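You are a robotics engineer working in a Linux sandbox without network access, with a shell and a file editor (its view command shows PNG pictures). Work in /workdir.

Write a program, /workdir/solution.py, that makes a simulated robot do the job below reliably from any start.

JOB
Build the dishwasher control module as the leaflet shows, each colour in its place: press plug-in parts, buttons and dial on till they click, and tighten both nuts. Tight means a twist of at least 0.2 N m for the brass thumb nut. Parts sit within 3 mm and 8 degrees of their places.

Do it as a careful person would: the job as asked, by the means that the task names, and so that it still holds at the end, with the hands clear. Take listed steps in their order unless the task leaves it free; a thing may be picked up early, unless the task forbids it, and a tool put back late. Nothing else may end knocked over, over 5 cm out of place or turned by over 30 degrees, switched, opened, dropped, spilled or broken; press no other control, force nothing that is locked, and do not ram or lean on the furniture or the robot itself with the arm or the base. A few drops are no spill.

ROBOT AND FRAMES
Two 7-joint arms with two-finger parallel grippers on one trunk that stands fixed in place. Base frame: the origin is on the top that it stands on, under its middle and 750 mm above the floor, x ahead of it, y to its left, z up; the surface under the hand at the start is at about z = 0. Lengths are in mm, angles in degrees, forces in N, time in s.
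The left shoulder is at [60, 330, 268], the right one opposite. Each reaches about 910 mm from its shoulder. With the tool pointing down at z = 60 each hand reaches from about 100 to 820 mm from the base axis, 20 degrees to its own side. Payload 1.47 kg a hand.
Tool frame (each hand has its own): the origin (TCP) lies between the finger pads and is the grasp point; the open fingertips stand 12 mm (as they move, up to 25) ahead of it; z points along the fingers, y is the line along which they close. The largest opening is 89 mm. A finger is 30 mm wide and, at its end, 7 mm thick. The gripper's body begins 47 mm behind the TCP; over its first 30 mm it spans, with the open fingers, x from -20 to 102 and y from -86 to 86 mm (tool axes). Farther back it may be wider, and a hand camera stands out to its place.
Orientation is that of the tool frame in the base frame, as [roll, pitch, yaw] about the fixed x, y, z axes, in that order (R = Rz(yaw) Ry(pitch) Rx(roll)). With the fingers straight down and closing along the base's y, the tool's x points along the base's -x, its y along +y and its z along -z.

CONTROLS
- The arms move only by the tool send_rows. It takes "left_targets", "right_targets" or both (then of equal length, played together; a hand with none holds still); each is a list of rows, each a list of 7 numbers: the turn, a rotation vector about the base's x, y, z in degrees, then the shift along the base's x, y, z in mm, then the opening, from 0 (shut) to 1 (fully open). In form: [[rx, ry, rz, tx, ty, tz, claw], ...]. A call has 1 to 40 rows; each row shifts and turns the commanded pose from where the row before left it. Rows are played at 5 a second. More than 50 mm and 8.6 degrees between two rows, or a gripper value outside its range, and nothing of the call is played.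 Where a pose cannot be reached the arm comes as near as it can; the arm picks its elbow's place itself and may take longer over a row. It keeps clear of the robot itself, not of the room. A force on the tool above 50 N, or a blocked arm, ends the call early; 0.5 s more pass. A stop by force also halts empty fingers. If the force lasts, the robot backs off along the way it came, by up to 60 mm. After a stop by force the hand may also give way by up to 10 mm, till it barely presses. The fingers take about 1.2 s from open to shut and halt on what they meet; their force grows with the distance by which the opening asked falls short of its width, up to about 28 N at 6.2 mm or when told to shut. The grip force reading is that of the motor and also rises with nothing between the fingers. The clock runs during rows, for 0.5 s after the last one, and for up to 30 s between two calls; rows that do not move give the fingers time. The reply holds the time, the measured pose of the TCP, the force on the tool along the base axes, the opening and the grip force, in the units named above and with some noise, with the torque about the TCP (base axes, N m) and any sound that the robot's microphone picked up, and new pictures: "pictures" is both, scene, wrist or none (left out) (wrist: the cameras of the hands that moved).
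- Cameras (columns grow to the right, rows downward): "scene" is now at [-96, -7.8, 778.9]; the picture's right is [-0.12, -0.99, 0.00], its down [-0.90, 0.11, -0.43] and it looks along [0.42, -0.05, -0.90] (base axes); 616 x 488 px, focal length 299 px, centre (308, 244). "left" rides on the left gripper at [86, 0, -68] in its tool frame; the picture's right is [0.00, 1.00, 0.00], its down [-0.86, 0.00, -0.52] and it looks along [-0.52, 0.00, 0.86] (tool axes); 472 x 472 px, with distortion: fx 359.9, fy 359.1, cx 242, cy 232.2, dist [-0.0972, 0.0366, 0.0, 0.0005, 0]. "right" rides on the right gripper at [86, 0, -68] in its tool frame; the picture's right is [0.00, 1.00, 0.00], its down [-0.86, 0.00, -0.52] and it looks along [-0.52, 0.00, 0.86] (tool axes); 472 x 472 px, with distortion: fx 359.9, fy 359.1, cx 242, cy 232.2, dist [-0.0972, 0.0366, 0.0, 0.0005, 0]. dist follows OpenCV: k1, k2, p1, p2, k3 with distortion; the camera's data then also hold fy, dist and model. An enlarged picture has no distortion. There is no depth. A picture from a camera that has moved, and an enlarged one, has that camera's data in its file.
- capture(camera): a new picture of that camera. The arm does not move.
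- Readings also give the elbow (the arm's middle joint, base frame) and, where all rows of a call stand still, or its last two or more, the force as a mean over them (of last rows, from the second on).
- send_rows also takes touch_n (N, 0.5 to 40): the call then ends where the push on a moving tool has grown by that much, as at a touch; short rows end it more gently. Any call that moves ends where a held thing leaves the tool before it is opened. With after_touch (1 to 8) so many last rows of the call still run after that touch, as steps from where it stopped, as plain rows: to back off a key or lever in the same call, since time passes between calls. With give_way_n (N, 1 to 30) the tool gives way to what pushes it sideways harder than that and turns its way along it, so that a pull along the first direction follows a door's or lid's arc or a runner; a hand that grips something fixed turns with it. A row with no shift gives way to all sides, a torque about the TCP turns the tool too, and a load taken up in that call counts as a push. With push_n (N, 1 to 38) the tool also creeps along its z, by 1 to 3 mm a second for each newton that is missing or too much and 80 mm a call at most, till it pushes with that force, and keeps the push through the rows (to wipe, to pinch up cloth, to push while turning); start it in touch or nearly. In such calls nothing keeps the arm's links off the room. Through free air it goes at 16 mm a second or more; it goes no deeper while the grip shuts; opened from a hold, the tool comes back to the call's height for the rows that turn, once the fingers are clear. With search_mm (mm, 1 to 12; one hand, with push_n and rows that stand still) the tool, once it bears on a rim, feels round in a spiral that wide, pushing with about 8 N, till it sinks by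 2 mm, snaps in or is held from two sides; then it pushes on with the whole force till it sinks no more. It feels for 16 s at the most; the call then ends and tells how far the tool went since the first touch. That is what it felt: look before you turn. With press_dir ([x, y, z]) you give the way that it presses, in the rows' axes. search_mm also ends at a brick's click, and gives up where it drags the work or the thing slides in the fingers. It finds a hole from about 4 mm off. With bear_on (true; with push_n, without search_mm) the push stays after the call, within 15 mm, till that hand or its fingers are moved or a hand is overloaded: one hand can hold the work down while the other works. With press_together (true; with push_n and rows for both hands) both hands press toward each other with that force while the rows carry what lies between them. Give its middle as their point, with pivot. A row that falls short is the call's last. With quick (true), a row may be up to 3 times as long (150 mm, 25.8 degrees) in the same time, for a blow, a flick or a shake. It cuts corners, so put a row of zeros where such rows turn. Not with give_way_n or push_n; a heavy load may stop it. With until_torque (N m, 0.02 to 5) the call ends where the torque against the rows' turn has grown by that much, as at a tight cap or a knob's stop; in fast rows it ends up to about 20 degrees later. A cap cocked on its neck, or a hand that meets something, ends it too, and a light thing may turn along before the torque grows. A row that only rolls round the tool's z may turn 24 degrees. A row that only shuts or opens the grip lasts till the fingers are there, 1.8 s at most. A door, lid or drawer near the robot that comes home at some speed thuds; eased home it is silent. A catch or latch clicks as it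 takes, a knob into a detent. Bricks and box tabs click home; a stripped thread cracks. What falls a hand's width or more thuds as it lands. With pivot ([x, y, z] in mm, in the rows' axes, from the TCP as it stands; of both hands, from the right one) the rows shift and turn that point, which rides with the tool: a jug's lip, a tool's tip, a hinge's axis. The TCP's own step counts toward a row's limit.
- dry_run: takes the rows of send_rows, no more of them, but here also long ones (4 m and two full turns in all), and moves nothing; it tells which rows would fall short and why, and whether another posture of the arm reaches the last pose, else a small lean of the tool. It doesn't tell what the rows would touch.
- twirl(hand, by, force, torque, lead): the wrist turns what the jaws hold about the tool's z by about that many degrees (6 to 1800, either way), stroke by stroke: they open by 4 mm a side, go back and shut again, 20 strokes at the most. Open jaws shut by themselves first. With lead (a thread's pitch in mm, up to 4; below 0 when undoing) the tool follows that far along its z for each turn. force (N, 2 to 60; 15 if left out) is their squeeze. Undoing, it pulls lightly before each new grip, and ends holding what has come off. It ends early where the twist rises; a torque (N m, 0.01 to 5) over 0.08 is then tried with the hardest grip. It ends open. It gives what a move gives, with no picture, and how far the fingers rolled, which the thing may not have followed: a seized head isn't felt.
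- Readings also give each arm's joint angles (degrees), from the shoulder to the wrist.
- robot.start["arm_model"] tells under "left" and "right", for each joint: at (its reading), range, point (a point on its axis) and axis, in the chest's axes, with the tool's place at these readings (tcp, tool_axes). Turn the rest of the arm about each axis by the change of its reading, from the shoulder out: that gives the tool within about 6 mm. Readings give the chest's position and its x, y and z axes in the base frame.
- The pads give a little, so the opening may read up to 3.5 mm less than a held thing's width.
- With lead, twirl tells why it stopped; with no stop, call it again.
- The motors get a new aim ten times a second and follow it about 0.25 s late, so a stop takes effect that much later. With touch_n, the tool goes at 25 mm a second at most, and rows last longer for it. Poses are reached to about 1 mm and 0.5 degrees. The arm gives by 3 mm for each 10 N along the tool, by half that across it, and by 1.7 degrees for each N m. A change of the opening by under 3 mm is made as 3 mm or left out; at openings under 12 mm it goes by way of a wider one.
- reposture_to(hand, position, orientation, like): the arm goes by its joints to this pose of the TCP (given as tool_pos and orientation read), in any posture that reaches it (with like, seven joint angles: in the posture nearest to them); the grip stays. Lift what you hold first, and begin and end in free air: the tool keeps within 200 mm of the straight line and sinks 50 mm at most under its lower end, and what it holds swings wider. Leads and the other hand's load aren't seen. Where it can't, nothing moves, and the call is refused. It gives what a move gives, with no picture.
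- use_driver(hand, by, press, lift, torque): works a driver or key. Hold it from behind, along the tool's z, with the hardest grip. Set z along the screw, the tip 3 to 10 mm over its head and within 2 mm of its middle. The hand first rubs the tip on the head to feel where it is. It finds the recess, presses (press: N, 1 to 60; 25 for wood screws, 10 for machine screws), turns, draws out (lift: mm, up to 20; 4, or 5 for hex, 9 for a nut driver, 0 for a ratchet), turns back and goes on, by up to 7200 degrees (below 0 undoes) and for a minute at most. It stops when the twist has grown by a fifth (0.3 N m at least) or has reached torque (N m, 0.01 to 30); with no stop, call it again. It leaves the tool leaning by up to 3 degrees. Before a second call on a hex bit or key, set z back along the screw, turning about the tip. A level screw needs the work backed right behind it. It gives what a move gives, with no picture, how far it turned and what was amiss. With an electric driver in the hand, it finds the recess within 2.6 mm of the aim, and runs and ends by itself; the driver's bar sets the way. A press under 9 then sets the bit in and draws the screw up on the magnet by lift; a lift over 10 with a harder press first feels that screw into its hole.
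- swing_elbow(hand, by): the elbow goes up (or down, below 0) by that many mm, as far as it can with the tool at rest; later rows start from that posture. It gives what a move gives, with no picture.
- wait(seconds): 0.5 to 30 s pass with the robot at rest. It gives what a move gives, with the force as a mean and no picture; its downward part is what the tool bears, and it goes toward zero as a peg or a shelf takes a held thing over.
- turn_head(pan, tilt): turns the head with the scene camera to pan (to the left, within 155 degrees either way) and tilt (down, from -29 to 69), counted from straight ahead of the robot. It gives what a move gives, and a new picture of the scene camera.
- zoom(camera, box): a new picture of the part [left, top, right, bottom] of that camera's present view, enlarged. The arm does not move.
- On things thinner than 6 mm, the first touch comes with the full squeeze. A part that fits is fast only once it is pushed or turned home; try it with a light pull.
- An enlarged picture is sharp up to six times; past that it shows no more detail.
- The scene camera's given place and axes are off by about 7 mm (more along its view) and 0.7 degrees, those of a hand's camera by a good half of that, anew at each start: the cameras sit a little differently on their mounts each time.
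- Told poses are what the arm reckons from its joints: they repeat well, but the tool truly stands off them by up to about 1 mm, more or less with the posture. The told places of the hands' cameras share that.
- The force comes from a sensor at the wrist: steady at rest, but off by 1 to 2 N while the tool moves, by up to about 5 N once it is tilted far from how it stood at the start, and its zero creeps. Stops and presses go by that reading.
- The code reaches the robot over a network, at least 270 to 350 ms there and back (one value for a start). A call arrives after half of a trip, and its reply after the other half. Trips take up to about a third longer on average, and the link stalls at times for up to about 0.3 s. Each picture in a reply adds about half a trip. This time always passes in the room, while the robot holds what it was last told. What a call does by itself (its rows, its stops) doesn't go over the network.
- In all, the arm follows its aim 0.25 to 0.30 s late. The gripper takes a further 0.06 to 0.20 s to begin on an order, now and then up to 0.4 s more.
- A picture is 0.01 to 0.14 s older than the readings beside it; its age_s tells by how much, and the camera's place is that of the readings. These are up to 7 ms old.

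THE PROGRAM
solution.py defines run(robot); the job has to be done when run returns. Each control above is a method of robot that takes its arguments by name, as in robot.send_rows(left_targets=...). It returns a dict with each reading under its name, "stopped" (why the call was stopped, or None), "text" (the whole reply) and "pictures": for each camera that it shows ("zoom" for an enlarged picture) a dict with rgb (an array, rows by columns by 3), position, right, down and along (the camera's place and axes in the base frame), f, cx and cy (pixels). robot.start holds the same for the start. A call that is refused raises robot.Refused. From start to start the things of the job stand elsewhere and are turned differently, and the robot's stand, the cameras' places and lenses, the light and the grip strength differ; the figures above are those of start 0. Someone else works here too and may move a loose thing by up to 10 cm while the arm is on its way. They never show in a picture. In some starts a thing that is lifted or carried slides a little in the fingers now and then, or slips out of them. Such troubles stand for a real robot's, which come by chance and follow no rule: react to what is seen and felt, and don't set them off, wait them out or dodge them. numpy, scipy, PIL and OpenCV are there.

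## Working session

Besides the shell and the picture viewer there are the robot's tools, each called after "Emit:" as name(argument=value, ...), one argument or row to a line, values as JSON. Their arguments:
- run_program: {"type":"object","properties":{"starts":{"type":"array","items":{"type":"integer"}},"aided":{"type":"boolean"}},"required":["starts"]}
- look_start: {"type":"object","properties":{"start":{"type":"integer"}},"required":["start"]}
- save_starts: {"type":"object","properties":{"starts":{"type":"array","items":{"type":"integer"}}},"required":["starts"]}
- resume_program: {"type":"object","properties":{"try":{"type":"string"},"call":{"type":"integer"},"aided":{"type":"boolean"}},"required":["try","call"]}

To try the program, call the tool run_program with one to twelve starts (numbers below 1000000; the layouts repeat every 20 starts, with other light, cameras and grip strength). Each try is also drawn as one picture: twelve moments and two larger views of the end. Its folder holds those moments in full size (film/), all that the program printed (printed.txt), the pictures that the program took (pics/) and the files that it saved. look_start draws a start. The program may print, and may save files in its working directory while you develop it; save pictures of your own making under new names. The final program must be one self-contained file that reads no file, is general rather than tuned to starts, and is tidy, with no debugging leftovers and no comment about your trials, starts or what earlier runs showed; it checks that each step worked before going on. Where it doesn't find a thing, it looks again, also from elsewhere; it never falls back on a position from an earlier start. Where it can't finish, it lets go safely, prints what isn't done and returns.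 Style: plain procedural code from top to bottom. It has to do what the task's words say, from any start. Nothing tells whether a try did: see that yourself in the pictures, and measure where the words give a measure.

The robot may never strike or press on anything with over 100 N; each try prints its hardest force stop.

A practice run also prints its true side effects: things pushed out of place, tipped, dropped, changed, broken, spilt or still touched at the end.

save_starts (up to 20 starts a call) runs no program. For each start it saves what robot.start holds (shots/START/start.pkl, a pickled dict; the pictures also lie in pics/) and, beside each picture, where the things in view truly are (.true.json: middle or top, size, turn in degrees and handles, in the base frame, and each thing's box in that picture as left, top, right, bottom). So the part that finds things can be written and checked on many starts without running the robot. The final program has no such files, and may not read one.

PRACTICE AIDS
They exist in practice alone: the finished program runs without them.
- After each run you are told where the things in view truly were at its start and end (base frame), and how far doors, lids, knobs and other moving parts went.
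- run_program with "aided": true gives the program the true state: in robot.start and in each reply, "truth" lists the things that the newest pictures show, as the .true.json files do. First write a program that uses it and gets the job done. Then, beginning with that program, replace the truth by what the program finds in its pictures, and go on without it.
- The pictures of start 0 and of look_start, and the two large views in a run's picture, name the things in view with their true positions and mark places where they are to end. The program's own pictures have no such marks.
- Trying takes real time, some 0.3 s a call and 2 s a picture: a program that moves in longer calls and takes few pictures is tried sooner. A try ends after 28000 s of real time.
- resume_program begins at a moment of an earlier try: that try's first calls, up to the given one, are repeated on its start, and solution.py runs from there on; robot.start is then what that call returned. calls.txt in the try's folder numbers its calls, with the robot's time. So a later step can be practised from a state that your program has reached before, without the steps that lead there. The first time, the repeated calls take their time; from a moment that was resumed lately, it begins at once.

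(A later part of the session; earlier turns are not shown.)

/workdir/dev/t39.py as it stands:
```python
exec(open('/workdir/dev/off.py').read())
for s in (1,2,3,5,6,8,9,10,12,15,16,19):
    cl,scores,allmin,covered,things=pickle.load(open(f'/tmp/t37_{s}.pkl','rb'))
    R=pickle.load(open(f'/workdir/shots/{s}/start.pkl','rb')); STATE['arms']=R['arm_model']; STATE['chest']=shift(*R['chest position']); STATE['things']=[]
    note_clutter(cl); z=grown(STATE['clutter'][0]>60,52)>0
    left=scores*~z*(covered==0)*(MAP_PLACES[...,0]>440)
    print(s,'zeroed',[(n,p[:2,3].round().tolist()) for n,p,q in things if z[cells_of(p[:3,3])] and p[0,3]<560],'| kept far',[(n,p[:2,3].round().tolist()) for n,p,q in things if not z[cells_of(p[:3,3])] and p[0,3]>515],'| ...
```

```bash
cd /workdir; cat dev/sol/g_handle.py; cat dev/sol/h_fit.py
```

```text
# ---------------------------------------------------------------------------------------------
# Picking up and setting down
# ---------------------------------------------------------------------------------------------

LEAST_TILT, MOST_TILT = -15, 66
DOUBTFUL_COST = 55


def seat_of(step):
    """The pose that a step's thing is to end in."""
    name, x, y, z = step
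    return STATE["unit"] @ shift(x, y, z + (spec_of(name)["size"][2] / 2 if is_small(name) else 0))


def settled(name, pose):
    """How a small part comes to rest if it is let go in this pose."""
    axis = np.abs(pose[2, :3]).argmax()
    levelling = Rotation.align_vectors([UP], [pose[:3, axis] * np.sign(pose[2, axis])])[0]
    pose = nudged(pose, np.r_[0, 0, 0, levelling.as_rotvec(degrees=True)], np.eye(3))
    return raised(pose, support_under(pose[:3, 3]) + extent(name, pose, UP) / 2 - pose[2, 3])


def small_grip(thing, aim, cost, azimuth, tilt, offset, height, gap):
    """A grip with the part so far toward the camera, and the fingertips so high above its foot."""
    name, pose = thing["name"], thing["pose"]
    width = extent(name, pose, pointing(azimuth)[:3, 1])
    tips = pose[2, 3] - extent(name, pose, UP) / 2 + height + 15 * abs(np.sin(np.radians(tilt)))
    tool = (shift(*pose[:2, 3], tips) @ turn("z", azimuth) @ shift(-offset, 0, 0)
            @ pointing(0, tilt) @ shift(0, 0, -tip_length(width)))
    return dict(thing=thing, aim=aim, tool=tool, width=width, gap=gap, cost=cost + 5 - gap)


def grips_on(thing, aim):
    """Grips to "fit" a thing at once, to "tip" it a quarter turn toward upright, or only to "move" it."""
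    name, pose, spec = thing["name"], thing["pose"], spec_of(thing["name"])
    if not is_small(name):
        return [dict(thing=thing, aim=aim, width=spec["width"], gap=8, cost=abs(tilt) / 2,
                     tool=(raised(pose, abs(tilt) / 6) @ shift(*spec["grip"]) @ pointing(spec["heading"] + way, tilt)
                           @ shift(0, 0, -tip_length(spec["width"]))))
                for way, tilt in product((0, 180), (0, LEAST_TILT, 18))
                if aim == ("move" if covers_unit(thing) else "fit")]
    lean, gaps = lean_of(pose), (5, 2.5)
    on_end = abs(lean - 90) > 45
    front = heading(pose[:3, 0 if on_end else 2])
    spins = on_end and is_round(name)
    square = np.arange(0, 360, 15) if spins else (front, front + 180)
    if aim != "move" and covers_unit(thing):
        return []
    if aim == "fit":
        return [small_grip(thing, aim, extra, azimuth, 0, 0, spec["bare"] + extra, gap)
                for azimuth, extra, gap in product(square, (0, 2), gaps) if lean < 6]
    if aim == "tip":
        tilts = (-3, 3) if is_round(name) else (-10, -3, 3)
        return [small_grip(thing, aim, 2 * tilts.index(tilt) + 2 * (height - 1), azimuth, tilt,
                           extent(name, pose, pointing(azimuth)[:3, 0]) / 2 - 16.5, height, gap)
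                for azimuth, tilt, height, gap in product(square if on_end else [front], tilts, (1, 3.8), gaps)
                if lean > 60]
    azimuths = front + np.arange(0, 360, 30 if spins else 90)
    return [small_grip(thing, aim, 22 + abs(tilt) / 8 + abs(offset) / 2 + height, azimuth, tilt,
                       offset - 15 * np.sin(np.radians(tilt)), height, gap)
            for azimuth, tilt, offset, height, gap
            in product(azimuths, (0, LEAST_TILT, 25, 45), (0, -6, 6, -11, 11), (1.5, 4, 7, 9, 13), gaps)
            if not (tilt and abs(offset) > 6) and height < extent(name, pose, UP) - 2.9]


def clear_roll(hand, tool, wrist, way, room):
    """How far the tool can roll one way round a nut, with its wrist that far round already."""
    width = PARTS["nut"]["size"][0]
    for angle in range(0, 168, 12):
        if way * wrist + angle > 148 or hand_crowding(room, tool @ turn("z", way * (angle + 12)), width, 4) > 12:
            return angle
    return 168


def wrist_angle(hand, tool):
    """About how far the last joint is from its middle in this pose."""
    return wrap(heading(tool[:3, 3] - shoulder_of(hand)) - azimuth_of(tool))


def plan_seating(hand, step, hold, width, room):
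    """The best of the turns at which a thing that is held in this way can go into its seat."""
    name, options = step[0], []
    for angle in (range(0, 360, 15) if is_round(name) else (0, 180) if is_small(name) else (0,)):
        tool, cost = seat_of(step) @ turn("z", angle) @ inverse(hold), 0
        if name == "nut":
            wrist = wrist_angle(hand, tool)
            cost = (168 - clear_roll(hand, tool, wrist, 1, room)) / 6 + BARRED * (abs(wrist) > 152)
        options.append(dict(tool=tool, angle=angle, width=width, gap=3, cost=cost))
    return cheapest(hand, options, room)


def seating_handicaps(step):
    """For each hand, how much worse than the other it is placed to seat a small part."""
    _, depth, height = spec_of(step[0])["size"]
    hold = shift(0, 0, tip_length(depth) + spec_of(step[0])["bare"] - height / 2) @ turn("x", 180)
    room = room_maps()
    costs = {hand: plan_seating(hand, step, hold, depth, room)["cost"] for hand in HANDS}
    return {hand: max(0, cost - min(costs.values()) - 6) for hand, cost in costs.items()}


def plan_grip(thing, step, aims=("fit", "tip", "move")):
    """The cheapest grip on a thing by either hand, counting in what it takes to seat it."""
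    room, best = room_maps(thing), dict(cost=BARRED)
    for aim, hand in product(aims, sorted(HANDS, key=lambda hand: hand not in STATE["out"])):
        grips = grips_on(thing, aim)
        for grip in grips:
            grip["cost"] += 2 * (hand not in STATE["out"]) + STATE["handicaps"][hand] * (aim == "fit")
            if not is_small(thing["name"]):
                goal = seat_of(step) if aim == "fit" else raised(STATE["homes"][thing["name"]], 6)
                tool = goal @ inverse(thing["pose"]) @ grip["tool"]
                grip["sequel"] = cheapest(hand, [dict(tool=tool, width=grip["width"], gap=3, cost=0)], room)
                grip["cost"] += grip["sequel"]["cost"]
        best = cheapest(hand, grips, room, best)
    return best


def plan_next_grip(thing, step):
    """A grip on the thing or, if it is hemmed in, on a part that is in the way."""
    grip = plan_grip(thing, step)
    if grip["cost"] < BARRED and STATE["out"] - {grip["hand"]} and (is_sure(thing) or grip["cost"] < DOUBTFUL_COST):
        clear_the_way(grip["hand"])
        grip = plan_grip(thing, step)
    neighbours = [other for other in STATE["things"] if other is not thing and is_small(other["name"])
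                  and is_sure(other) and apart(other["pose"], thing["pose"]) < 60]
    for other in sorted(neighbours, key=lambda other: apart(other["pose"], thing["pose"])):
        if grip["cost"] >= BARRED and is_sure(thing):
            grip = plan_grip(other, step, ("move",))
    if grip["cost"] >= (BARRED if is_sure(thing) or covers_unit(thing) else DOUBTFUL_COST):
        lose_track_of(thing)
        raise Setback(f"the {thing['name']} can't be reached")
    return grip


def look_again(hand, thing, ends_known):
    """Measures a thing's pose from just above it."""
    name, pose = thing["name"], thing["pose"]
    if not is_small(name):
        quality, found = fit_flat(photograph(hand), shape_of(name), pose, 8, np.arange(-3, 4), 1, (9, 9, 2, 2, 2, 5))
        found = found if quality > .45 else None
    elif covers_unit(thing):
        quality, found = fit_flat(close_up(hand, pose[:3, 3], 80), shape_of(name), pose, 3, slack=(2, 2, .5, 5, 5, 5))
        found = found if quality > .2 else None
    else:
        found = identify(close_up(hand, pose[:3, 3], 80), pose[:3, 3], loose_names(), 9)
        found = found["pose"] if found and found["name"] == name else None
        if found is not None and ends_known and found[:3, 2] @ pose[:3, 2] < -.7:
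            found = found @ turn("x", 180)
    if found is None:
        lose_track_of(thing)
        raise Setback(f"the {name} isn't where it was")
    thing["pose"] = found


def hover_over(thing, step):
    """Brings a hand over the next thing to be gripped, and gives the grip as seen from there."""
    grip, ends_known = plan_next_grip(thing, step), False
    for _ in range(3):
        hand, before = grip["hand"], grip["thing"]["pose"]
        travel(hand, raised(grip["tool"], HOVER), grip["joints"])
        look_again(hand, grip["thing"], ends_known)
        ends_known |= before[:3, 2] @ grip["thing"]["pose"][:3, 2] < -.7
        grip = plan_next_grip(thing, step)
        if grip["hand"] == hand and alike(raised(grip["tool"], HOVER), tool_pose(hand), 25, 35):
            return grip
    travel(grip["hand"], raised(grip["tool"], HOVER), grip["joints"])
    return grip


def comes_loose(hand, name):
    """Lifts a gripped thing gently; a nut that has dropped onto a thread is unscrewed."""
    for _ in range(3):
        if glide(hand, raised(tool_pose(hand), 10), 4, touch_n=9):
            return True
        if name == "nut":
            call("twirl", hand=hand, by=-720, lead=-THREAD_PITCH)
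            set_jaws(hand, 0)
    return False


def take(grip):
    """Closes the fingers on a thing and lifts it."""
    hand, thing, tool, width = grip["hand"], grip["thing"], grip["tool"], grip["width"]
    name, opening = thing["name"], width + 2 * grip["gap"]
    set_jaws(hand, opening)
    go(hand, raised(tool, 32), 20)
    if glide(hand, raised(tool, 6), 5, touch_n=4) and glide(hand, tool, 3, touch_n=4):
        set_jaws(hand, 0)
        hold = inverse(tool) @ thing["pose"]
        hold[::2, 3] = (inverse(tool_pose(hand)) @ thing["pose"])[::2, 3]
        least = min(width, *spec_of(name)["size"]) if grip["aim"] == "move" else width
        if least - 3 < opening_of(hand) < width + 3 and comes_loose(hand, name):
            forget(thing)
            down = -turn("z", azimuth_of(tool))[:3, 0] if grip["aim"] == "tip" else -UP
            STATE["load"] = dict(hand=hand, name=name, width=max(opening_of(hand), least - 3), hold=hold,
                                 origin=thing["pose"], down=down @ thing["pose"][:3, :3])
            lift(hand, HOVER - 10)
            return
    lose_track_of(thing)
    STATE["failures"].append((hand, tool))
    set_jaws(hand, opening)
    lift(hand, HOVER)
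    raise Setback(f"the fingers didn't get hold of the {name}")


def let_go(gap):
    load, STATE["load"] = STATE["load"], None
    set_jaws(load["hand"], load["width"] + 2 * gap)


def free_spots(room, near, hands):
    """Roomy places on the bench or a tray that these hands reach, with their costs, the best first."""
    space = depth_inside(np.isin(room["heights"], (0, TRAY_TOP)) & (STATE["clutter"][0] == 0))
    costs = distances_from(near) / 60 + np.maximum(70 - space, 0) / 6
    for hand in hands:
        costs += np.maximum(np.abs(distances_from(shoulder_of(hand)) - 460) - 200, 0) / 8
    usable = ((space > 32) & (MAP_PLACES[..., 0] > 160))[::15, ::15]
    spots = zip(costs[::15, ::15][usable], MAP_PLACES[::15, ::15][usable])
    return sorted(spots, key=lambda spot: spot[0])[:40]


def plan_setting_down(load):
    """The best place and attitude for the hand to leave its load in, with a view to the next grip."""
    hand, name, hold, room = load["hand"], load["name"], load["hold"], room_maps()
    if not is_small(name):
        places = [(0, STATE["homes"][name] @ inverse(hold))]
    else:
        next_hand = min(HANDS, key=lambda other: STATE["handicaps"][other] + 10 * (other != hand))
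        down = hold[:3, :3] @ load["down"]
        tilt = np.clip(np.degrees(np.arctan2(-down[0], down[2])), LEAST_TILT, MOST_TILT)
        spots, places = free_spots(room, (load["origin"] + STATE["unit"])[:2, 3] / 2, {hand, next_hand}), []
        for azimuth in range(0, 360, 30):
            attitude = pointing(azimuth, tilt)
            pose = attitude @ hold
            foot = pose[:3, 3] - UP * extent(name, pose, UP) / 2
            tipping = pointing(heading(pose[:3, 2]), -6)
            for cost, spot in spots:
                place = np.r_[spot, support_under(spot)]
                if abs(pose[2, 2]) < .7:
                    tool = shift(*place + 30 * UP) @ tipping
                    cost += hand_crowding(room, tool, 20, 5) + max(0, abs(wrist_angle(next_hand, tool)) - 130) / 4
                places.append((cost, shift(*place - foot) @ attitude))
    options = [dict(tool=raised(tool, 6), width=load["width"], gap=5, cost=cost) for cost, tool in places]
    return cheapest(hand, options, room)


def set_down():
    """Leaves a small part on a free spot, and a large one where it came from."""
    load = STATE["load"]
    hand, name, plan = load["hand"], load["name"], plan_setting_down(load)
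    if plan["cost"] >= BARRED:
        raise Setback(f"there is no room to set the {name} down")
    travel(hand, raised(plan["tool"], HOVER), plan["joints"])
    go(hand, raised(plan["tool"], 30), 20)
    if glide(hand, plan["tool"], 4, touch_n=4):
        glide(hand, raised(plan["tool"], -12), 1, touch_n=2)
    if is_small(name) and tool_pose(hand)[2, 3] > plan["tool"][2, 3] + 8:
        STATE["failures"].append((hand, plan["tool"]))
        lift(hand, HOVER)
        raise Setback(f"something is in the way of setting the {name} down")
    pose = tool_pose(hand) @ load["hold"]
    STATE["things"].append(dict(name=name, pose=settled(name, pose) if is_small(name) else pose))
    STATE["stale"] |= not is_small(name)
    let_go(5)
    lift(hand, HOVER)


def lower_and_let_go():
    """Leaves the load on whatever is under it."""
    hand = STATE["load"]["hand"]
    glide(hand, raised(tool_pose(hand), -tool_pose(hand)[2, 3]), 5, touch_n=3)
    let_go(5)
    lift(hand, HOVER)
# ---------------------------------------------------------------------------------------------
# Fitting
# ---------------------------------------------------------------------------------------------

TIGHT_TORQUE = .3


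def add_to_unit(step):
    """Counts the step as done, and its thing as a piece of the unit."""
    x, y, z = (inverse(STATE["unit"]) @ seat_of(step))[:3, 3]
    solids = [(a + x, b + y, width, depth, low + z, high + z, rounded)
              for a, b, width, depth, low, high, rounded in spec_of(step[0])["solids"]]
    STATE["built"] = dict(size=STATE["built"]["size"], solids=STATE["built"]["solids"] + solids)
    STATE["steps"].pop(0)


def explain_shift(view, expected, pose):
    """Along the line of sight, puts a part at the expected height or, if that leaves it too far out, below."""
    axes = view["tool"][:3, :3]
    offset, sight = (pose - expected)[:3, 3] @ axes, (pose - eye_of(view))[:3, 3] @ axes
    level, slid = offset - sight * offset[2] / sight[2], offset - sight * offset[0] / sight[0]
    return shift(*axes @ (slid if level[0] > 1.4 else level)) @ expected


def check_hold(view):
    """Measures how the load sits in the fingers: it may have slid down, and a large one may have swung."""
    load, tool = STATE["load"], view["tool"]
    shape, expected, axes = shape_of(load["name"]), tool @ load["hold"], tool[:3, :3]
    if is_small(load["name"]):
        fits = [refine(view, shape, raised(expected, -slide), (1, .3, .2, 0, 0, 0), axes) for slide in range(0, 9, 2)]
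        fits = [(quality, explain_shift(view, expected, pose)) for quality, pose in fits]
    else:
        fits = [refine(view, shape, expected, (1, .3, .2, 1, 1, 1), axes)]
        guesses = [nudged(expected, np.r_[0, 0, 0, 0, swing, 0], axes) for swing in range(-20, 21, 4)]
        fits += [refine(view, shape, start, (2, .3, 2, 1, 8, 1), axes)
                 for start in likely_placings(view, shape, guesses, 9, 1, axes.T[::2])[:5]]
    quality, pose = best_of([(fits[0][0] + .03, fits[0][1]), *fits[1:]], expected)
    if quality > .35:
        load["hold"] = inverse(tool) @ pose
    if not alike(tool @ load["hold"], expected, 20, 15):
        raise Setback(f"the {load['name']} has swung in the fingers")


def check_seat(view, step):
    """Measures where the unit stands by the surroundings of a seat."""
    name, x, y, _ = step
    nearby = [solid for solid in STATE["built"]["solids"]
              if abs(solid[0] - x) < solid[2] / 2 + 70 and abs(solid[1] - y) < solid[3] / 2 + 70]
    width, depth, height = spec_of(name)["size"]
    along, _, ahead = STATE["load"]["hold"][:3, 3]
    view["screens"].append(box(along, 0, width + 2, depth + 2, ahead - height / 2 - 1, ahead + height / 2 + 1))
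    shape = make_shape([(a - x, b - y, *rest) for a, b, *rest in nearby], 2)
    quality, pose = fit_flat(view, shape, STATE["unit"] @ shift(x, y, 0), 6, (-1.5, 0, 1.5), slack=(9, 9, 0, 0, 0, 1))
    if quality < .33:
        STATE["stale"] = True
        raise Setback("the housing isn't where it was")
    STATE["unit"] = pose @ shift(-x, -y, 0)


def carry_to_seat(step):
    """Takes the load to above its seat; gives the turn at which it is to go in."""
    load = STATE["load"]
    plan = plan_seating(load["hand"], step, load["hold"], load["width"], room_maps())
    if plan["cost"] >= BARRED:
        raise Setback(f"the seat of the {step[0]} can't be reached")
    travel(load["hand"], raised(plan["tool"], HOVER), plan["joints"])
    return plan["angle"]


def seated_tool(step, angle):
    return seat_of(step) @ turn("z", angle) @ inverse(STATE["load"]["hold"])


def height_over(hand, tool):
    return tool_pose(hand)[2, 3] - tool[2, 3]


def lay_in(step):
    """Lowers the board or the fascia over the studs, going on where it only brushes them."""
    hand = STATE["load"]["hand"]
    carry_to_seat(step)
    check_hold(photograph(hand))
    go(hand, raised(seated_tool(step, 0), 52), 15)
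    go(hand, raised(seated_tool(step, 0), 46))
    for _ in range(5):
        glide(hand, raised(seated_tool(step, 0), -4), 1.5, touch_n=5)
        check_hold(photograph(hand))
        if abs(height_over(hand, seated_tool(step, 0))) < 2.5:
            let_go(6)
            add_to_unit(step)
            lift(hand, HOVER)
            return
    glide(hand, raised(seated_tool(step, 0), HOVER), 10)
    raise Setback(f"the {step[0]} didn't go down over the studs")


def start_in(step, leeway):
    """Lowers a small part until it is within the leeway of its seat."""
    hand, angle = STATE["load"]["hand"], carry_to_seat(step)
    for _ in range(3):
        go(hand, raised(seated_tool(step, angle), 32), 25)
        view = close_up(hand, seat_of(step)[:3, 3] + 10 * UP, 110)
        check_hold(view)
        check_seat(view, step)
        tool = seated_tool(step, angle)
        go(hand, raised(tool, 14), 10)
        STATE["clicked"] = False
        glide(hand, raised(tool, 9), 2.5, touch_n=3) and glide(hand, raised(tool, -5), 1, touch_n=3)
        if height_over(hand, tool) > leeway:
            play(hand, np.zeros((2, 6)), push_n=8 if step[0] == "nut" else 14, search_mm=3)
        if STATE["clicked"] or height_over(hand, tool) <= leeway:
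            return
        lift(hand, 20)
    raise Setback(f"the {step[0]} didn't find its seat")


def press_with_fingertips(hand, step):
    """Presses on a part that sits in its seat but hasn't clicked."""
    top = seat_of(step)[:3, 3] + UP * spec_of(step[0])["size"][2] / 2
    tool = shift(*top) @ pointing(azimuth_of(tool_pose(hand))) @ shift(0, 0, -tip_length(0))
    go(hand, raised(tool, 14), 15)
    set_jaws(hand, 0)
    glide(hand, raised(tool, -3), 1, touch_n=3)
    for force in (31, 37, 37):
        if not STATE["clicked"]:
            push(hand, force, 10)


def press_in(step):
    """Presses a plug-in part, a button cap or the dial home until it clicks."""
    hand = STATE["load"]["hand"]
    start_in(step, 3.5)
    for force in (22,) if step in PLUG_INS else (14, 22):
        if not STATE["clicked"]:
            push(hand, force)
    push(hand, 1, 6)
    let_go(3)
    try:
        if not STATE["clicked"]:
            lift(hand, 25)
            press_with_fingertips(hand, step)
    finally:
        add_to_unit(step)
        if not STATE["clicked"]:
            STATE["faults"].append(f"the {step[0]} is in its place but didn't click")
    lift(hand, HOVER)


def roll(hand, angle, rate, **options):
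    """Rolls the tool about its fingers' line; gives how far it went and whether it was stopped."""
    before, count = tool_pose(hand), int(np.ceil(abs(angle) / rate))
    reply = play(hand, [np.r_[before[:3, 2] * angle / count, 0, 0, 0]] * count, **options)
    return angle + wrap(azimuth_of(before) - azimuth_of(tool_pose(hand)) - angle), bool(reply["stopped"])


def regrip_nut(hand, start, sunk):
    """Lets go of a nut, rolls back to the start of the stroke and grips it again, so much lower."""
    set_jaws(hand, PARTS["nut"]["size"][0] + 8)
    back = (azimuth_of(start) - azimuth_of(tool_pose(hand)) + 30) % 360 - 30
    if back > 8:
        roll(hand, -back, 23)
    go(hand, raised(start, -sunk))
    set_jaws(hand, 0)


def twist_on(hand):
    return -np.dot(STATE["reading"][hand + "_wrist_torque"], tool_pose(hand)[:3, 2])


def screw_on(step):
    """Starts a nut on its stud, runs it down stroke by stroke and tightens it."""
    hand = STATE["load"]["hand"]
    start_in(step, THREAD_LENGTH + 1.3)
    push(hand, 4, 5)
    room, tool = room_maps(), tool_pose(hand)
    wrist = joints_of(hand)[6] * STATE["arms"][hand]["axis"][0][2]
    stroke = max(clear_roll(hand, tool, wrist, 1, room), 24)
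    back = min(clear_roll(hand, tool, wrist, -1, room), 168 - stroke)
    tips = step[3] + THREAD_LENGTH + PARTS["nut"]["bare"] + 1
    start = shift(*tool[:2, 3], tips + tip_length(opening_of(hand))) @ pointing(azimuth_of(tool) + back)
    STATE["load"] = None
    add_to_unit(step)
    fault = "a nut is on its stud but isn't tight"
    STATE["faults"].append(fault)
    turns, full = 0, THREAD_LENGTH / THREAD_PITCH
    while turns < full + 4:
        rolled, snug = roll(hand, stroke, 23 if turns + stroke / 360 < full - .7 else 6, until_torque=.12)
        turns, stroke, back = turns + rolled / 360, stroke + back, 0
        regrip_nut(hand, start, min(turns, full) * THREAD_PITCH)
        if snug:
            slack = twist_on(hand)
            rolled, tight = roll(hand, min(stroke, 58), 1.5, until_torque=TIGHT_TORQUE)
            if turns > full - 1.5 and (tight or twist_on(hand) - slack > .8 * TIGHT_TORQUE):
                STATE["faults"].remove(fault)
                break
            turns += rolled / 360
            regrip_nut(hand, start, min(turns, full) * THREAD_PITCH)
        play(hand, [(0, 0, 0, 0, 0, -1)])
    set_jaws(hand, PARTS["nut"]["size"][0] + 8)
    lift(hand, HOVER)
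```

```bash
cd /workdir; cat dev/sol/d_reach.py; cat dev/sol/e_move.py
```

```text
# ---------------------------------------------------------------------------------------------
# Choosing poses that the arms reach and that have room
# ---------------------------------------------------------------------------------------------

ELBOW_SIDES = np.array([0, 60, -60, 120, -120, 180, -180, 230, -230])
JOINT_MARGINS = np.array([25, 20, 30, 12, 30, 20, 25])
HOVER = 85
CLUTTER_HEIGHT = 280
BARRED = 100


def shoulder_of(hand):
    return carry(STATE["chest"], STATE["arms"][hand]["point"][0])


def joints_of(hand):
    return np.array(STATE["reading"][hand + "_joint angles"], float)


def arm_frames(hand, joints):
    """For rows of joint angles: the tool's poses, and the joints' places and axes."""
    model, frames, places, axes = STATE["arms"][hand], np.tile(STATE["chest"], (len(joints), 1, 1)), [], []
    for point, axis, angles in zip(model["point"], model["axis"], (joints - model["at"]).T):
        places.append(frames[:, :3] @ np.r_[point, 1])
        axes.append(frames[:, :3, :3] @ axis)
        step = np.tile(np.eye(4), (len(joints), 1, 1))
        step[:, :3, :3] = Rotation.from_rotvec(np.outer(angles, axis), degrees=True).as_matrix()
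        step[:, :3, 3] = point - step[:, :3, :3] @ point
        frames = frames @ step
    tool = shift(*model["tcp"])
    tool[:3, :3] = np.transpose(model["tool_axes"])
    return frames @ tool, np.stack(places, 1), np.stack(axes, 1)


def wrist_offsets(hand, tools):
    return tools[:, :3, 3] - 200 * tools[:, :3, 2] - shoulder_of(hand)


def solve_arm(hand, tools, joints, sides=None):
    """Joint angles for these tool poses, with the elbow so far to the side, and what each falls short by."""
    across = np.cross((0, 0, 1), wrist_offsets(hand, tools))
    across /= np.linalg.norm(across, axis=1, keepdims=True)
    for _ in range(30):
        now, places, axes = arm_frames(hand, joints)
        side = ((places[:, 3] - shoulder_of(hand)) * across).sum(1)
        sides = side if sides is None else sides
        miss = np.c_[(tools - now)[:, :3, 3], 200 * np.radians(turn_between(now, tools)), .3 * (sides - side)]
        swing = np.cross(axes, places[:, 3:4] - places) @ across[:, :, None] * (np.arange(7) < 3)[:, None]
        slopes = np.concatenate([np.cross(axes, now[:, None, :3, 3] - places), 200 * axes, .3 * swing], 2)
        normal = slopes @ slopes.transpose(0, 2, 1) + 50 * np.eye(7)
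        step = np.degrees(np.linalg.solve(normal, slopes @ miss[..., None]))[..., 0]
        joints = joints + step * 15 / np.maximum(np.abs(step).max(1, keepdims=True), 15)
    return joints, np.linalg.norm(miss[:, :6], axis=1)


def room_maps(leaving=None):
    """The heights of what the hands keep clear of: as they are, and with a close and a wide margin."""
    things = [thing for thing in STATE["things"] + STATE["trays"] if thing is not leaving]
    if STATE["unit"] is not None:
        things.append(dict(name="unit", pose=STATE["unit"]))
    heights = height_map(things)
    for place, radius, top in [(np.zeros(2), 35, 800)] + [(shoulder_of(hand), 60, 330) for hand in HANDS]:
        heights[distances_from(place) < 66] = 20
        heights[distances_from(place) < radius] = top
    return dict(heights=heights, close=grown(heights, 2), wide=grown(heights, 10) + 4)


def block_points(low, high, spacing):
    lines = [np.linspace(a, b, int(np.ceil(abs(b - a) / spacing)) + 1) for a, b in zip(low, high)]
    return np.stack(np.meshgrid(*lines), -1).reshape(-1, 3)


@lru_cache
def hand_points(width, gap):
    """Points through the fingers, as they open from this width by the gap a side, and through the rest."""
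    inner, outer, tip = width / 2, width / 2 + gap, tip_length(width)
    sections = (0, 15, 7), (10, 15, 7), (20, 15, 9), (4.5, 7, 10), (9, 7, 13), (20, 7, 15)
    finger = np.vstack([block_points((-half, inner, tip - back), (half, outer + thickness, tip - back), 4)
                        for back, half, thickness in sections])
    wrist = block_points((-55, -55, -150), (55, 55, -78), 16)
    body = [block_points((-20, -outer - 30, -77), (20, outer + 30, tip - 34), 16),
            block_points((20, -22, -95), (110, 22, -50), 16), wrist[np.hypot(*wrist[:, :2].T) < 58]]
    return np.vstack([finger, finger * (1, -1, 1)]), np.vstack(body)


def crowding(room, points, heights="wide"):
    """The cost of having these points, or each row of them, where they are."""
    cells, levels = cells_of(points), np.searchsorted(CLUTTER_LEVELS[1:], points[..., 2] - 8)
    intrusion = (STATE["clutter"][(levels, *cells)] * (points[..., 2] < CLUTTER_HEIGHT)).max(-1)
    intrusion = np.maximum(intrusion - 10 * (heights == "close"), 0)
    return BARRED * (points[..., 2] < room[heights][cells]).any(-1) + np.minimum(intrusion ** 2 / 8, 50 + intrusion / 4)


def hand_crowding(room, tool, width, gap):
    fingers, body = hand_points(round(width), gap)
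    return max(crowding(room, carry(tool, fingers), "close"), crowding(room, carry(tool, body)))


def link_points(places):
    """Points round the lower forearm and the wrist, for rows of joint places."""
    middles = [places[:, 5] + share * (places[:, end] - places[:, 5]) for end, share in product((3, 6), (0, .2, .4))]
    around = np.array([(40, 0, -20), (-40, 0, -20), (0, 40, -20), (0, -40, -20), (0, 0, -55)])
    return (np.stack(middles, 1)[:, :, None] + around).reshape(len(places), -1, 3)


def postures(hand, tools, room, hover):
    """For each tool pose, the cost of the best posture for it and for hovering over it, and the latter."""
    model, count = STATE["arms"][hand], len(ELBOW_SIDES)
    sense, (lowest, highest) = model["axis"][0][2], np.transpose(model["range"])
    bearings = heading(wrist_offsets(hand, tools).T)
    joints = np.repeat([(sense * bearing, -25, 0, 140, 0, 60, sense * wrap(bearing - azimuth_of(tool)))
                        for bearing, tool in zip(bearings, tools)], count, 0)
    sides = np.tile(ELBOW_SIDES, len(tools))
    costs = np.abs(sides) / 60
    for lift in (0, hover):
        joints, short = solve_arm(hand, raised(np.repeat(tools, count, 0), lift), joints, sides)
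        if lift == 0:
            over = np.abs(wrap(joints[:, 2])) > 120
            joints[over, :3] = joints[over, :3] * (1, -1, 1) + (180, 0, 180)
            joints = wrap(joints)
            costs += np.maximum(np.abs(joints[:, 4]) - 100, 0) / 2
            costs += crowding(room, link_points(arm_frames(hand, joints)[1]))
        margins = np.minimum(joints - lowest, highest - joints)
        costs += (np.maximum(JOINT_MARGINS - margins, 0) ** 2).sum(1) / 80 + BARRED * (margins.min(1) < 2) + 10 * short
    costs += np.abs(joints - joints_of(hand)).sum(1) / 150
    best = costs.reshape(-1, count).argmin(1) + count * np.arange(len(tools))
    return costs[best], joints[best]


def column_cost(hand, tool):
    """The cost of having a hand near the robot's columns, where the arms move badly or not at all."""
    places = carry(tool, [(0, 0, -100), CAMERA_PLACE, (0, 0, -250)])[:, :2]
    own, other = [np.linalg.norm(places - shoulder_of(side)[:2], axis=1)
                  for side in sorted(HANDS, key=lambda side: side != hand)]
    return (max(0, 230 - own[0]) + max(0, 205 - other[0], 225 - other[2]) + max(0, 150 - other[1])) / 3


def failure_cost(hand, tool):
    """The cost of a pose that is like those at which this hand has failed before."""
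    return sum(15 * np.exp(-np.hypot(*(pose - tool)[:2, 3]) / 40) for who, pose in STATE["failures"]
               if who == hand and alike(tool, pose, 200, 20))


def keeps_off_itself(hand, tool):
    """Whether the robot takes a pose near its own columns; it can be asked while the other hand is parked."""
    if any(who == hand and alike(tool, pose, 8, 6) for who, pose in STATE["refusals"]):
        return False
    places = carry(tool, [(0, 0, 0), (0, 0, -200)])
    if STATE["out"] - {hand} or min(np.hypot(*(places - shoulder_of(side)).T[:2]).min() for side in HANDS) > 240:
        return True
    for pose in (tool, raised(tool, HOVER)):
        row = [*turn_between(tool_pose(hand), pose), *(pose - tool_pose(hand))[:3, 3], STATE["claw"][hand]]
        if "no clear posture" in call("dry_run", **{hand + "_targets": [list(map(float, row))]})["text"]:
            STATE["refusals"].append((hand, tool))
            return False
    return True


def cheapest(hand, options, room, best=None):
    """Of options with a tool pose, a width, a gap and a cost, the one that costs least all told."""
    best, rated = best or dict(cost=BARRED), []
    for option in options:
        if option["cost"] >= best["cost"]:
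            continue
        tool = option["tool"]
        stretch = max(0, np.linalg.norm(wrist_offsets(hand, tool[None])) - 620) / 8
        tightness = column_cost(hand, tool) + hand_crowding(room, tool, option["width"], option["gap"])
        rated.append(dict(option, hand=hand, cost=option["cost"] + failure_cost(hand, tool) + stretch + tightness))
    rated.sort(key=lambda option: option["cost"])
    while rated and rated[0]["cost"] < best["cost"] - 2:
        batch, rated = rated[:24], rated[24:]
        costs, joints = postures(hand, np.array([option["tool"] for option in batch]), room, HOVER)
        costs += [option["cost"] for option in batch]
        for index in np.argsort(costs):
            if costs[index] < best["cost"] and keeps_off_itself(hand, batch[index]["tool"]):
                best = dict(batch[index], cost=costs[index], joints=joints[index])
    return best
# ---------------------------------------------------------------------------------------------
# Moving and taking pictures
# ---------------------------------------------------------------------------------------------

OPEN_LEVEL = 320
TRAVEL_LEVELS = 110, 150, 200, 260, OPEN_LEVEL, 400
SHELF_FRONT, SHELF_UNDERSIDE = 470, 635


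def call(control, **arguments):
    """Uses one of the robot's controls, and notes the readings, a click, and a thing that got away."""
    reply = getattr(STATE["robot"], control)(**arguments)
    if "left_tool_pos" in reply:
        STATE["reading"] = reply
    STATE["clicked"] |= "snap" in str(reply.get("heard"))
    load = STATE["load"]
    if load and ("left the tool" in str(reply.get("stopped")) or opening_of(load["hand"]) < load["width"] / 2):
        STATE["load"] = None
        STATE["fallen"][load["name"]] = tool_pose(load["hand"]) @ load["hold"]
        STATE["stale"] = True
        if not is_small(load["name"]):
            STATE["things"] = []
        raise Setback(f"the {load['name']} slipped out of the fingers")
    return reply


def play(hand, rows, **options):
    rows = [[*map(float, row), STATE["claw"][hand]] for row in rows]
    return call("send_rows", **{hand + "_targets": rows}, **options)


def set_jaws(hand, opening):
    STATE["claw"][hand] = float(min(opening / FULL_OPENING, 1))
    play(hand, np.zeros((1, 6)))


def push(hand, force, rows=8):
    """Presses along the fingers, giving way to the sides."""
    play(hand, np.zeros((rows, 6)), push_n=force, give_way_n=1)


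def glide(hand, goal, step=40, **options):
    """Moves the tool along a straight line; tells whether it got there."""
    now = tool_pose(hand)
    move = np.r_[turn_between(now, goal), (goal - now)[:3, 3]]
    count = min(39, int(max(np.linalg.norm(move[:3]) / 8, np.linalg.norm(move[3:]) / step)) + 1)
    reply = play(hand, [move / count] * count + [np.zeros(6)], **options)
    return not reply["stopped"] and alike(tool_pose(hand), goal, 3, 3)


def back_off(hand, goal, trouble):
    """Notes that a hand failed to get to a goal, and takes it up and away."""
    STATE["failures"].append((hand, goal))
    lift(hand, 50)
    raise Setback(f"the {hand} hand {trouble}")


def go(hand, goal, step=40):
    if not glide(hand, goal, step):
        back_off(hand, goal, "didn't get where it was sent")


def lift(hand, height):
    glide(hand, raised(tool_pose(hand), height), 25)


def swept_points(hand):
    """Points through a hand and what it holds, in the tool's frame."""
    points, load = list(hand_points(round(opening_of(hand)), 0)), STATE["load"]
    if load and load["hand"] == hand:
        points.append(carry(load["hold"], shape_of(load["name"])["points"]))
    return np.vstack(points)


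def route_is_clear(hand, stops, room):
    """Whether the arm and its load pass clear of all, the wall shelf too, as the joints run from stop to stop."""
    joints = np.vstack([np.linspace(start, end, 16) for start, end in zip(stops, stops[1:])])
    (tools, places, _), points = arm_frames(hand, joints), swept_points(hand)
    wrists = tools[:, :3, 3] - 250 * tools[:, :3, 2]
    places = np.concatenate([places, wrists[:, None]], 1)
    if ((places[..., 0] + 45 > SHELF_FRONT) & (places[..., 2] + 60 > SHELF_UNDERSIDE)).any():
        return False
    costs = np.array([crowding(room, carry(raised(tool, -20), points)) for tool in tools])
    return costs.max() < BARRED and costs.max() <= max(costs[0], costs[-1]) + 4


def at_level(pose, level):
    return raised(pose, max(0, level - pose[2, 3]))


def routes(hand, goal, joints):
    """Routes to a goal as poses and joint angles: clear ones from low to high, then any over everything."""
    room, doubtful = room_maps(), []
    for level, via in product(TRAVEL_LEVELS, (None, "middle", "home")):
        poses, seeds = [at_level(tool_pose(hand), level), at_level(goal, level)], [joints_of(hand), joints]
        if via == "middle":
            seeds.insert(1, np.mean(seeds, 0))
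            poses.insert(1, arm_frames(hand, seeds[1][None])[0][0])
            poses[1][:3, 3] = (poses[0] + poses[2])[:3, 3] / 2
        if via == "home":
            poses.insert(1, shift(*shoulder_of(hand)[:2] * (1, .5) + (260, 0), level) @ pointing(0))
            seeds.insert(1, postures(hand, poses[1][None], room, 0)[1][0])
        stops, short = solve_arm(hand, np.array(poses), np.array(seeds))
        poses = np.where(short[:, None, None] < 2, poses, arm_frames(hand, stops)[0])
        if short.max() < 50 and route_is_clear(hand, stops, room):
            yield poses, stops
        elif level == OPEN_LEVEL and (not STATE["load"] or is_small(STATE["load"]["name"])):
            doubtful.append((poses, stops))
    yield from doubtful


def follow(hand, poses, stops):
    """Rises to the first pose of a route and goes on by the joints; tells whether the robot took it."""
    if poses[0][2, 3] > tool_pose(hand)[2, 3] + 3:
        lift(hand, poses[0][2, 3] - tool_pose(hand)[2, 3])
    for pose, joints in zip(poses[1:], stops[1:]):
        angles = Rotation.from_matrix(pose[:3, :3]).as_euler("xyz", degrees=True)
        try:
            reply = call("reposture_to", hand=hand, position=pose[:3, 3].tolist(), orientation=angles.tolist(),
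                         like=joints.tolist())
        except STATE["robot"].Refused:
            return False
        if reply["stopped"]:
            back_off(hand, poses[-1], "was stopped on its way")
    return True


def travel(hand, goal, joints):
    """Takes the tool through free air to a goal, in this posture and no higher than it has to."""
    clear_the_way(hand)
    STATE["out"] |= {hand}
    near = alike(tool_pose(hand), goal, 30, 25) and np.abs(joints - joints_of(hand)).max() < 60
    if not near and not any(follow(hand, *route) for route in islice(routes(hand, goal, joints), 5)):
        STATE["failures"].append((hand, goal))
        raise Setback(f"the {hand} hand found no way")
    if not alike(tool_pose(hand), goal, 2, 2):
        go(hand, goal)


def visit(hand, goal):
    """Takes the tool to a pose in free air, in whichever posture suits."""
    if not alike(tool_pose(hand), goal, 3, 3):
        travel(hand, goal, postures(hand, goal[None], room_maps(), 0)[1][0])


def park(hand):
    side = np.sign(shoulder_of(hand)[1])
    visit(hand, shift(*shoulder_of(hand)[:2] + (170, 330 * side), 340) @ pointing(60 * side))
    STATE["out"] -= {hand}


def clear_the_way(hand):
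    """Parks the other hand, if it is out."""
    own, others = STATE["out"] & {hand}, STATE["out"] - {hand}
    STATE["out"] = set()
    try:
        for other in others:
            park(other)
    finally:
        STATE["out"] |= own


def looking_at(point, azimuth, tilt, distance):
    """The tool's pose for a camera that looks at this point."""
    return shift(*point) @ pointing(azimuth, tilt) @ shift(*-CAMERA_PLACE - distance * CAMERA_AXES[:, 2])


def photograph(hand):
    return make_view(hand, call("capture", camera=hand)["pictures"][hand])


def close_up(hand, point, size):
    """An enlarged picture of a square of this size round a point."""
    lens = dict(STATE["lens"][hand], told=tool_pose(hand) @ STATE["lens"][hand]["on_tool"])
    edge = len(lens["rgb"])
    half = np.clip(size / 2 * pixels_per_mm(lens, point), edge / 12, edge / 2)
    middle = project(lens, point).clip(half, edge - half)
    reply = call("zoom", camera=hand, box=np.r_[middle - half, middle + half].tolist())
    return make_view(hand, reply["pictures"]["zoom"])
```

```bash
cd /workdir/dev; export OMP_NUM_THREADS=1; python3 t39.py 2>&1 | cut -c1-420; cat t38.py | head -30
```

```text
1 zeroed [] | kept far [] | peaks [[704, 86]]
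2 zeroed [] | kept far [] | peaks [[678, 130], [476, 310]]
3 zeroed [] | kept far [] | peaks [[446, -440], [478, 304]]
5 zeroed [] | kept far [] | peaks [[680, 124]]
6 zeroed [] | kept far [] | peaks [[676, 106], [468, 290]]
8 zeroed [] | kept far [] | peaks [[480, 264]]
9 zeroed [] | kept far [] | peaks [[442, 310]]
10 zeroed [] | kept far [('relay', [533.0, 291.0])] | peaks [[472, 318], [532, 290]]
12 zeroed [] | kept far [] | peaks [[442, 308], [508, 262]]
15 zeroed [('white plug', [524.0, 121.0])] | kept far [] | peaks [[518, 124], [486, 122], [446, 124], [616, 74], [652, 0], [568, 128]]
16 zeroed [] | kept far [] | peaks [[486, 258]]
19 zeroed [] | kept far [('dial', [678.0, 76.0]), ('dial', [689.0, 128.0]), ('white cap', [672.0, 100.0])] | peaks [[682, 80], [696, 110], [466, 270]]
exec(open('/workdir/dev/off.py').read())
ims=[]
for s in (1,2,3,5,6,8,9,10,12,15,16,19):
    cl,scores,allmin,covered,things=pickle.load(open(f'/tmp/t37_{s}.pkl','rb'))
    thick=grown(depth_inside(cl[0])>24,24)>0
    im=np.full((*MAP_SIZE,3),255,np.uint8); im[covered>0]=(200,230,200); im[cl[0]]=(255,200,150); im[thick]=(200,200,200); im[cl[1]&thick]=(150,150,150)
    im[scores>1.6]=(0,200,255); im[scores>2.6]=(0,0,255)
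    for n,p,q in things:
        if is_small(n): i,j=cells_of(p[:3,3]); cv2.circle(im,(int(j),int(i)),9,(0,0,0) if q>=SURE else (255,0,255),1)
    im=im[::-1,::-1][:400,80:-60].copy(); cv2.putText(im,str(s),(5,390),0,1,(0,0,0),2); ims.append(cv2.resize(im,None,fx=.72,fy=.72,interpolation=cv2.INTER_AREA))
cv2.imwrite('/workdir/dev/s1.png',np.vstack([np.hstack(ims[k:k+3]) for k in range(0,12,3)]))
```

```bash
cd /workdir/dev; export OMP_NUM_THREADS=1; python3 t38.py
```

```text
(no output)
```

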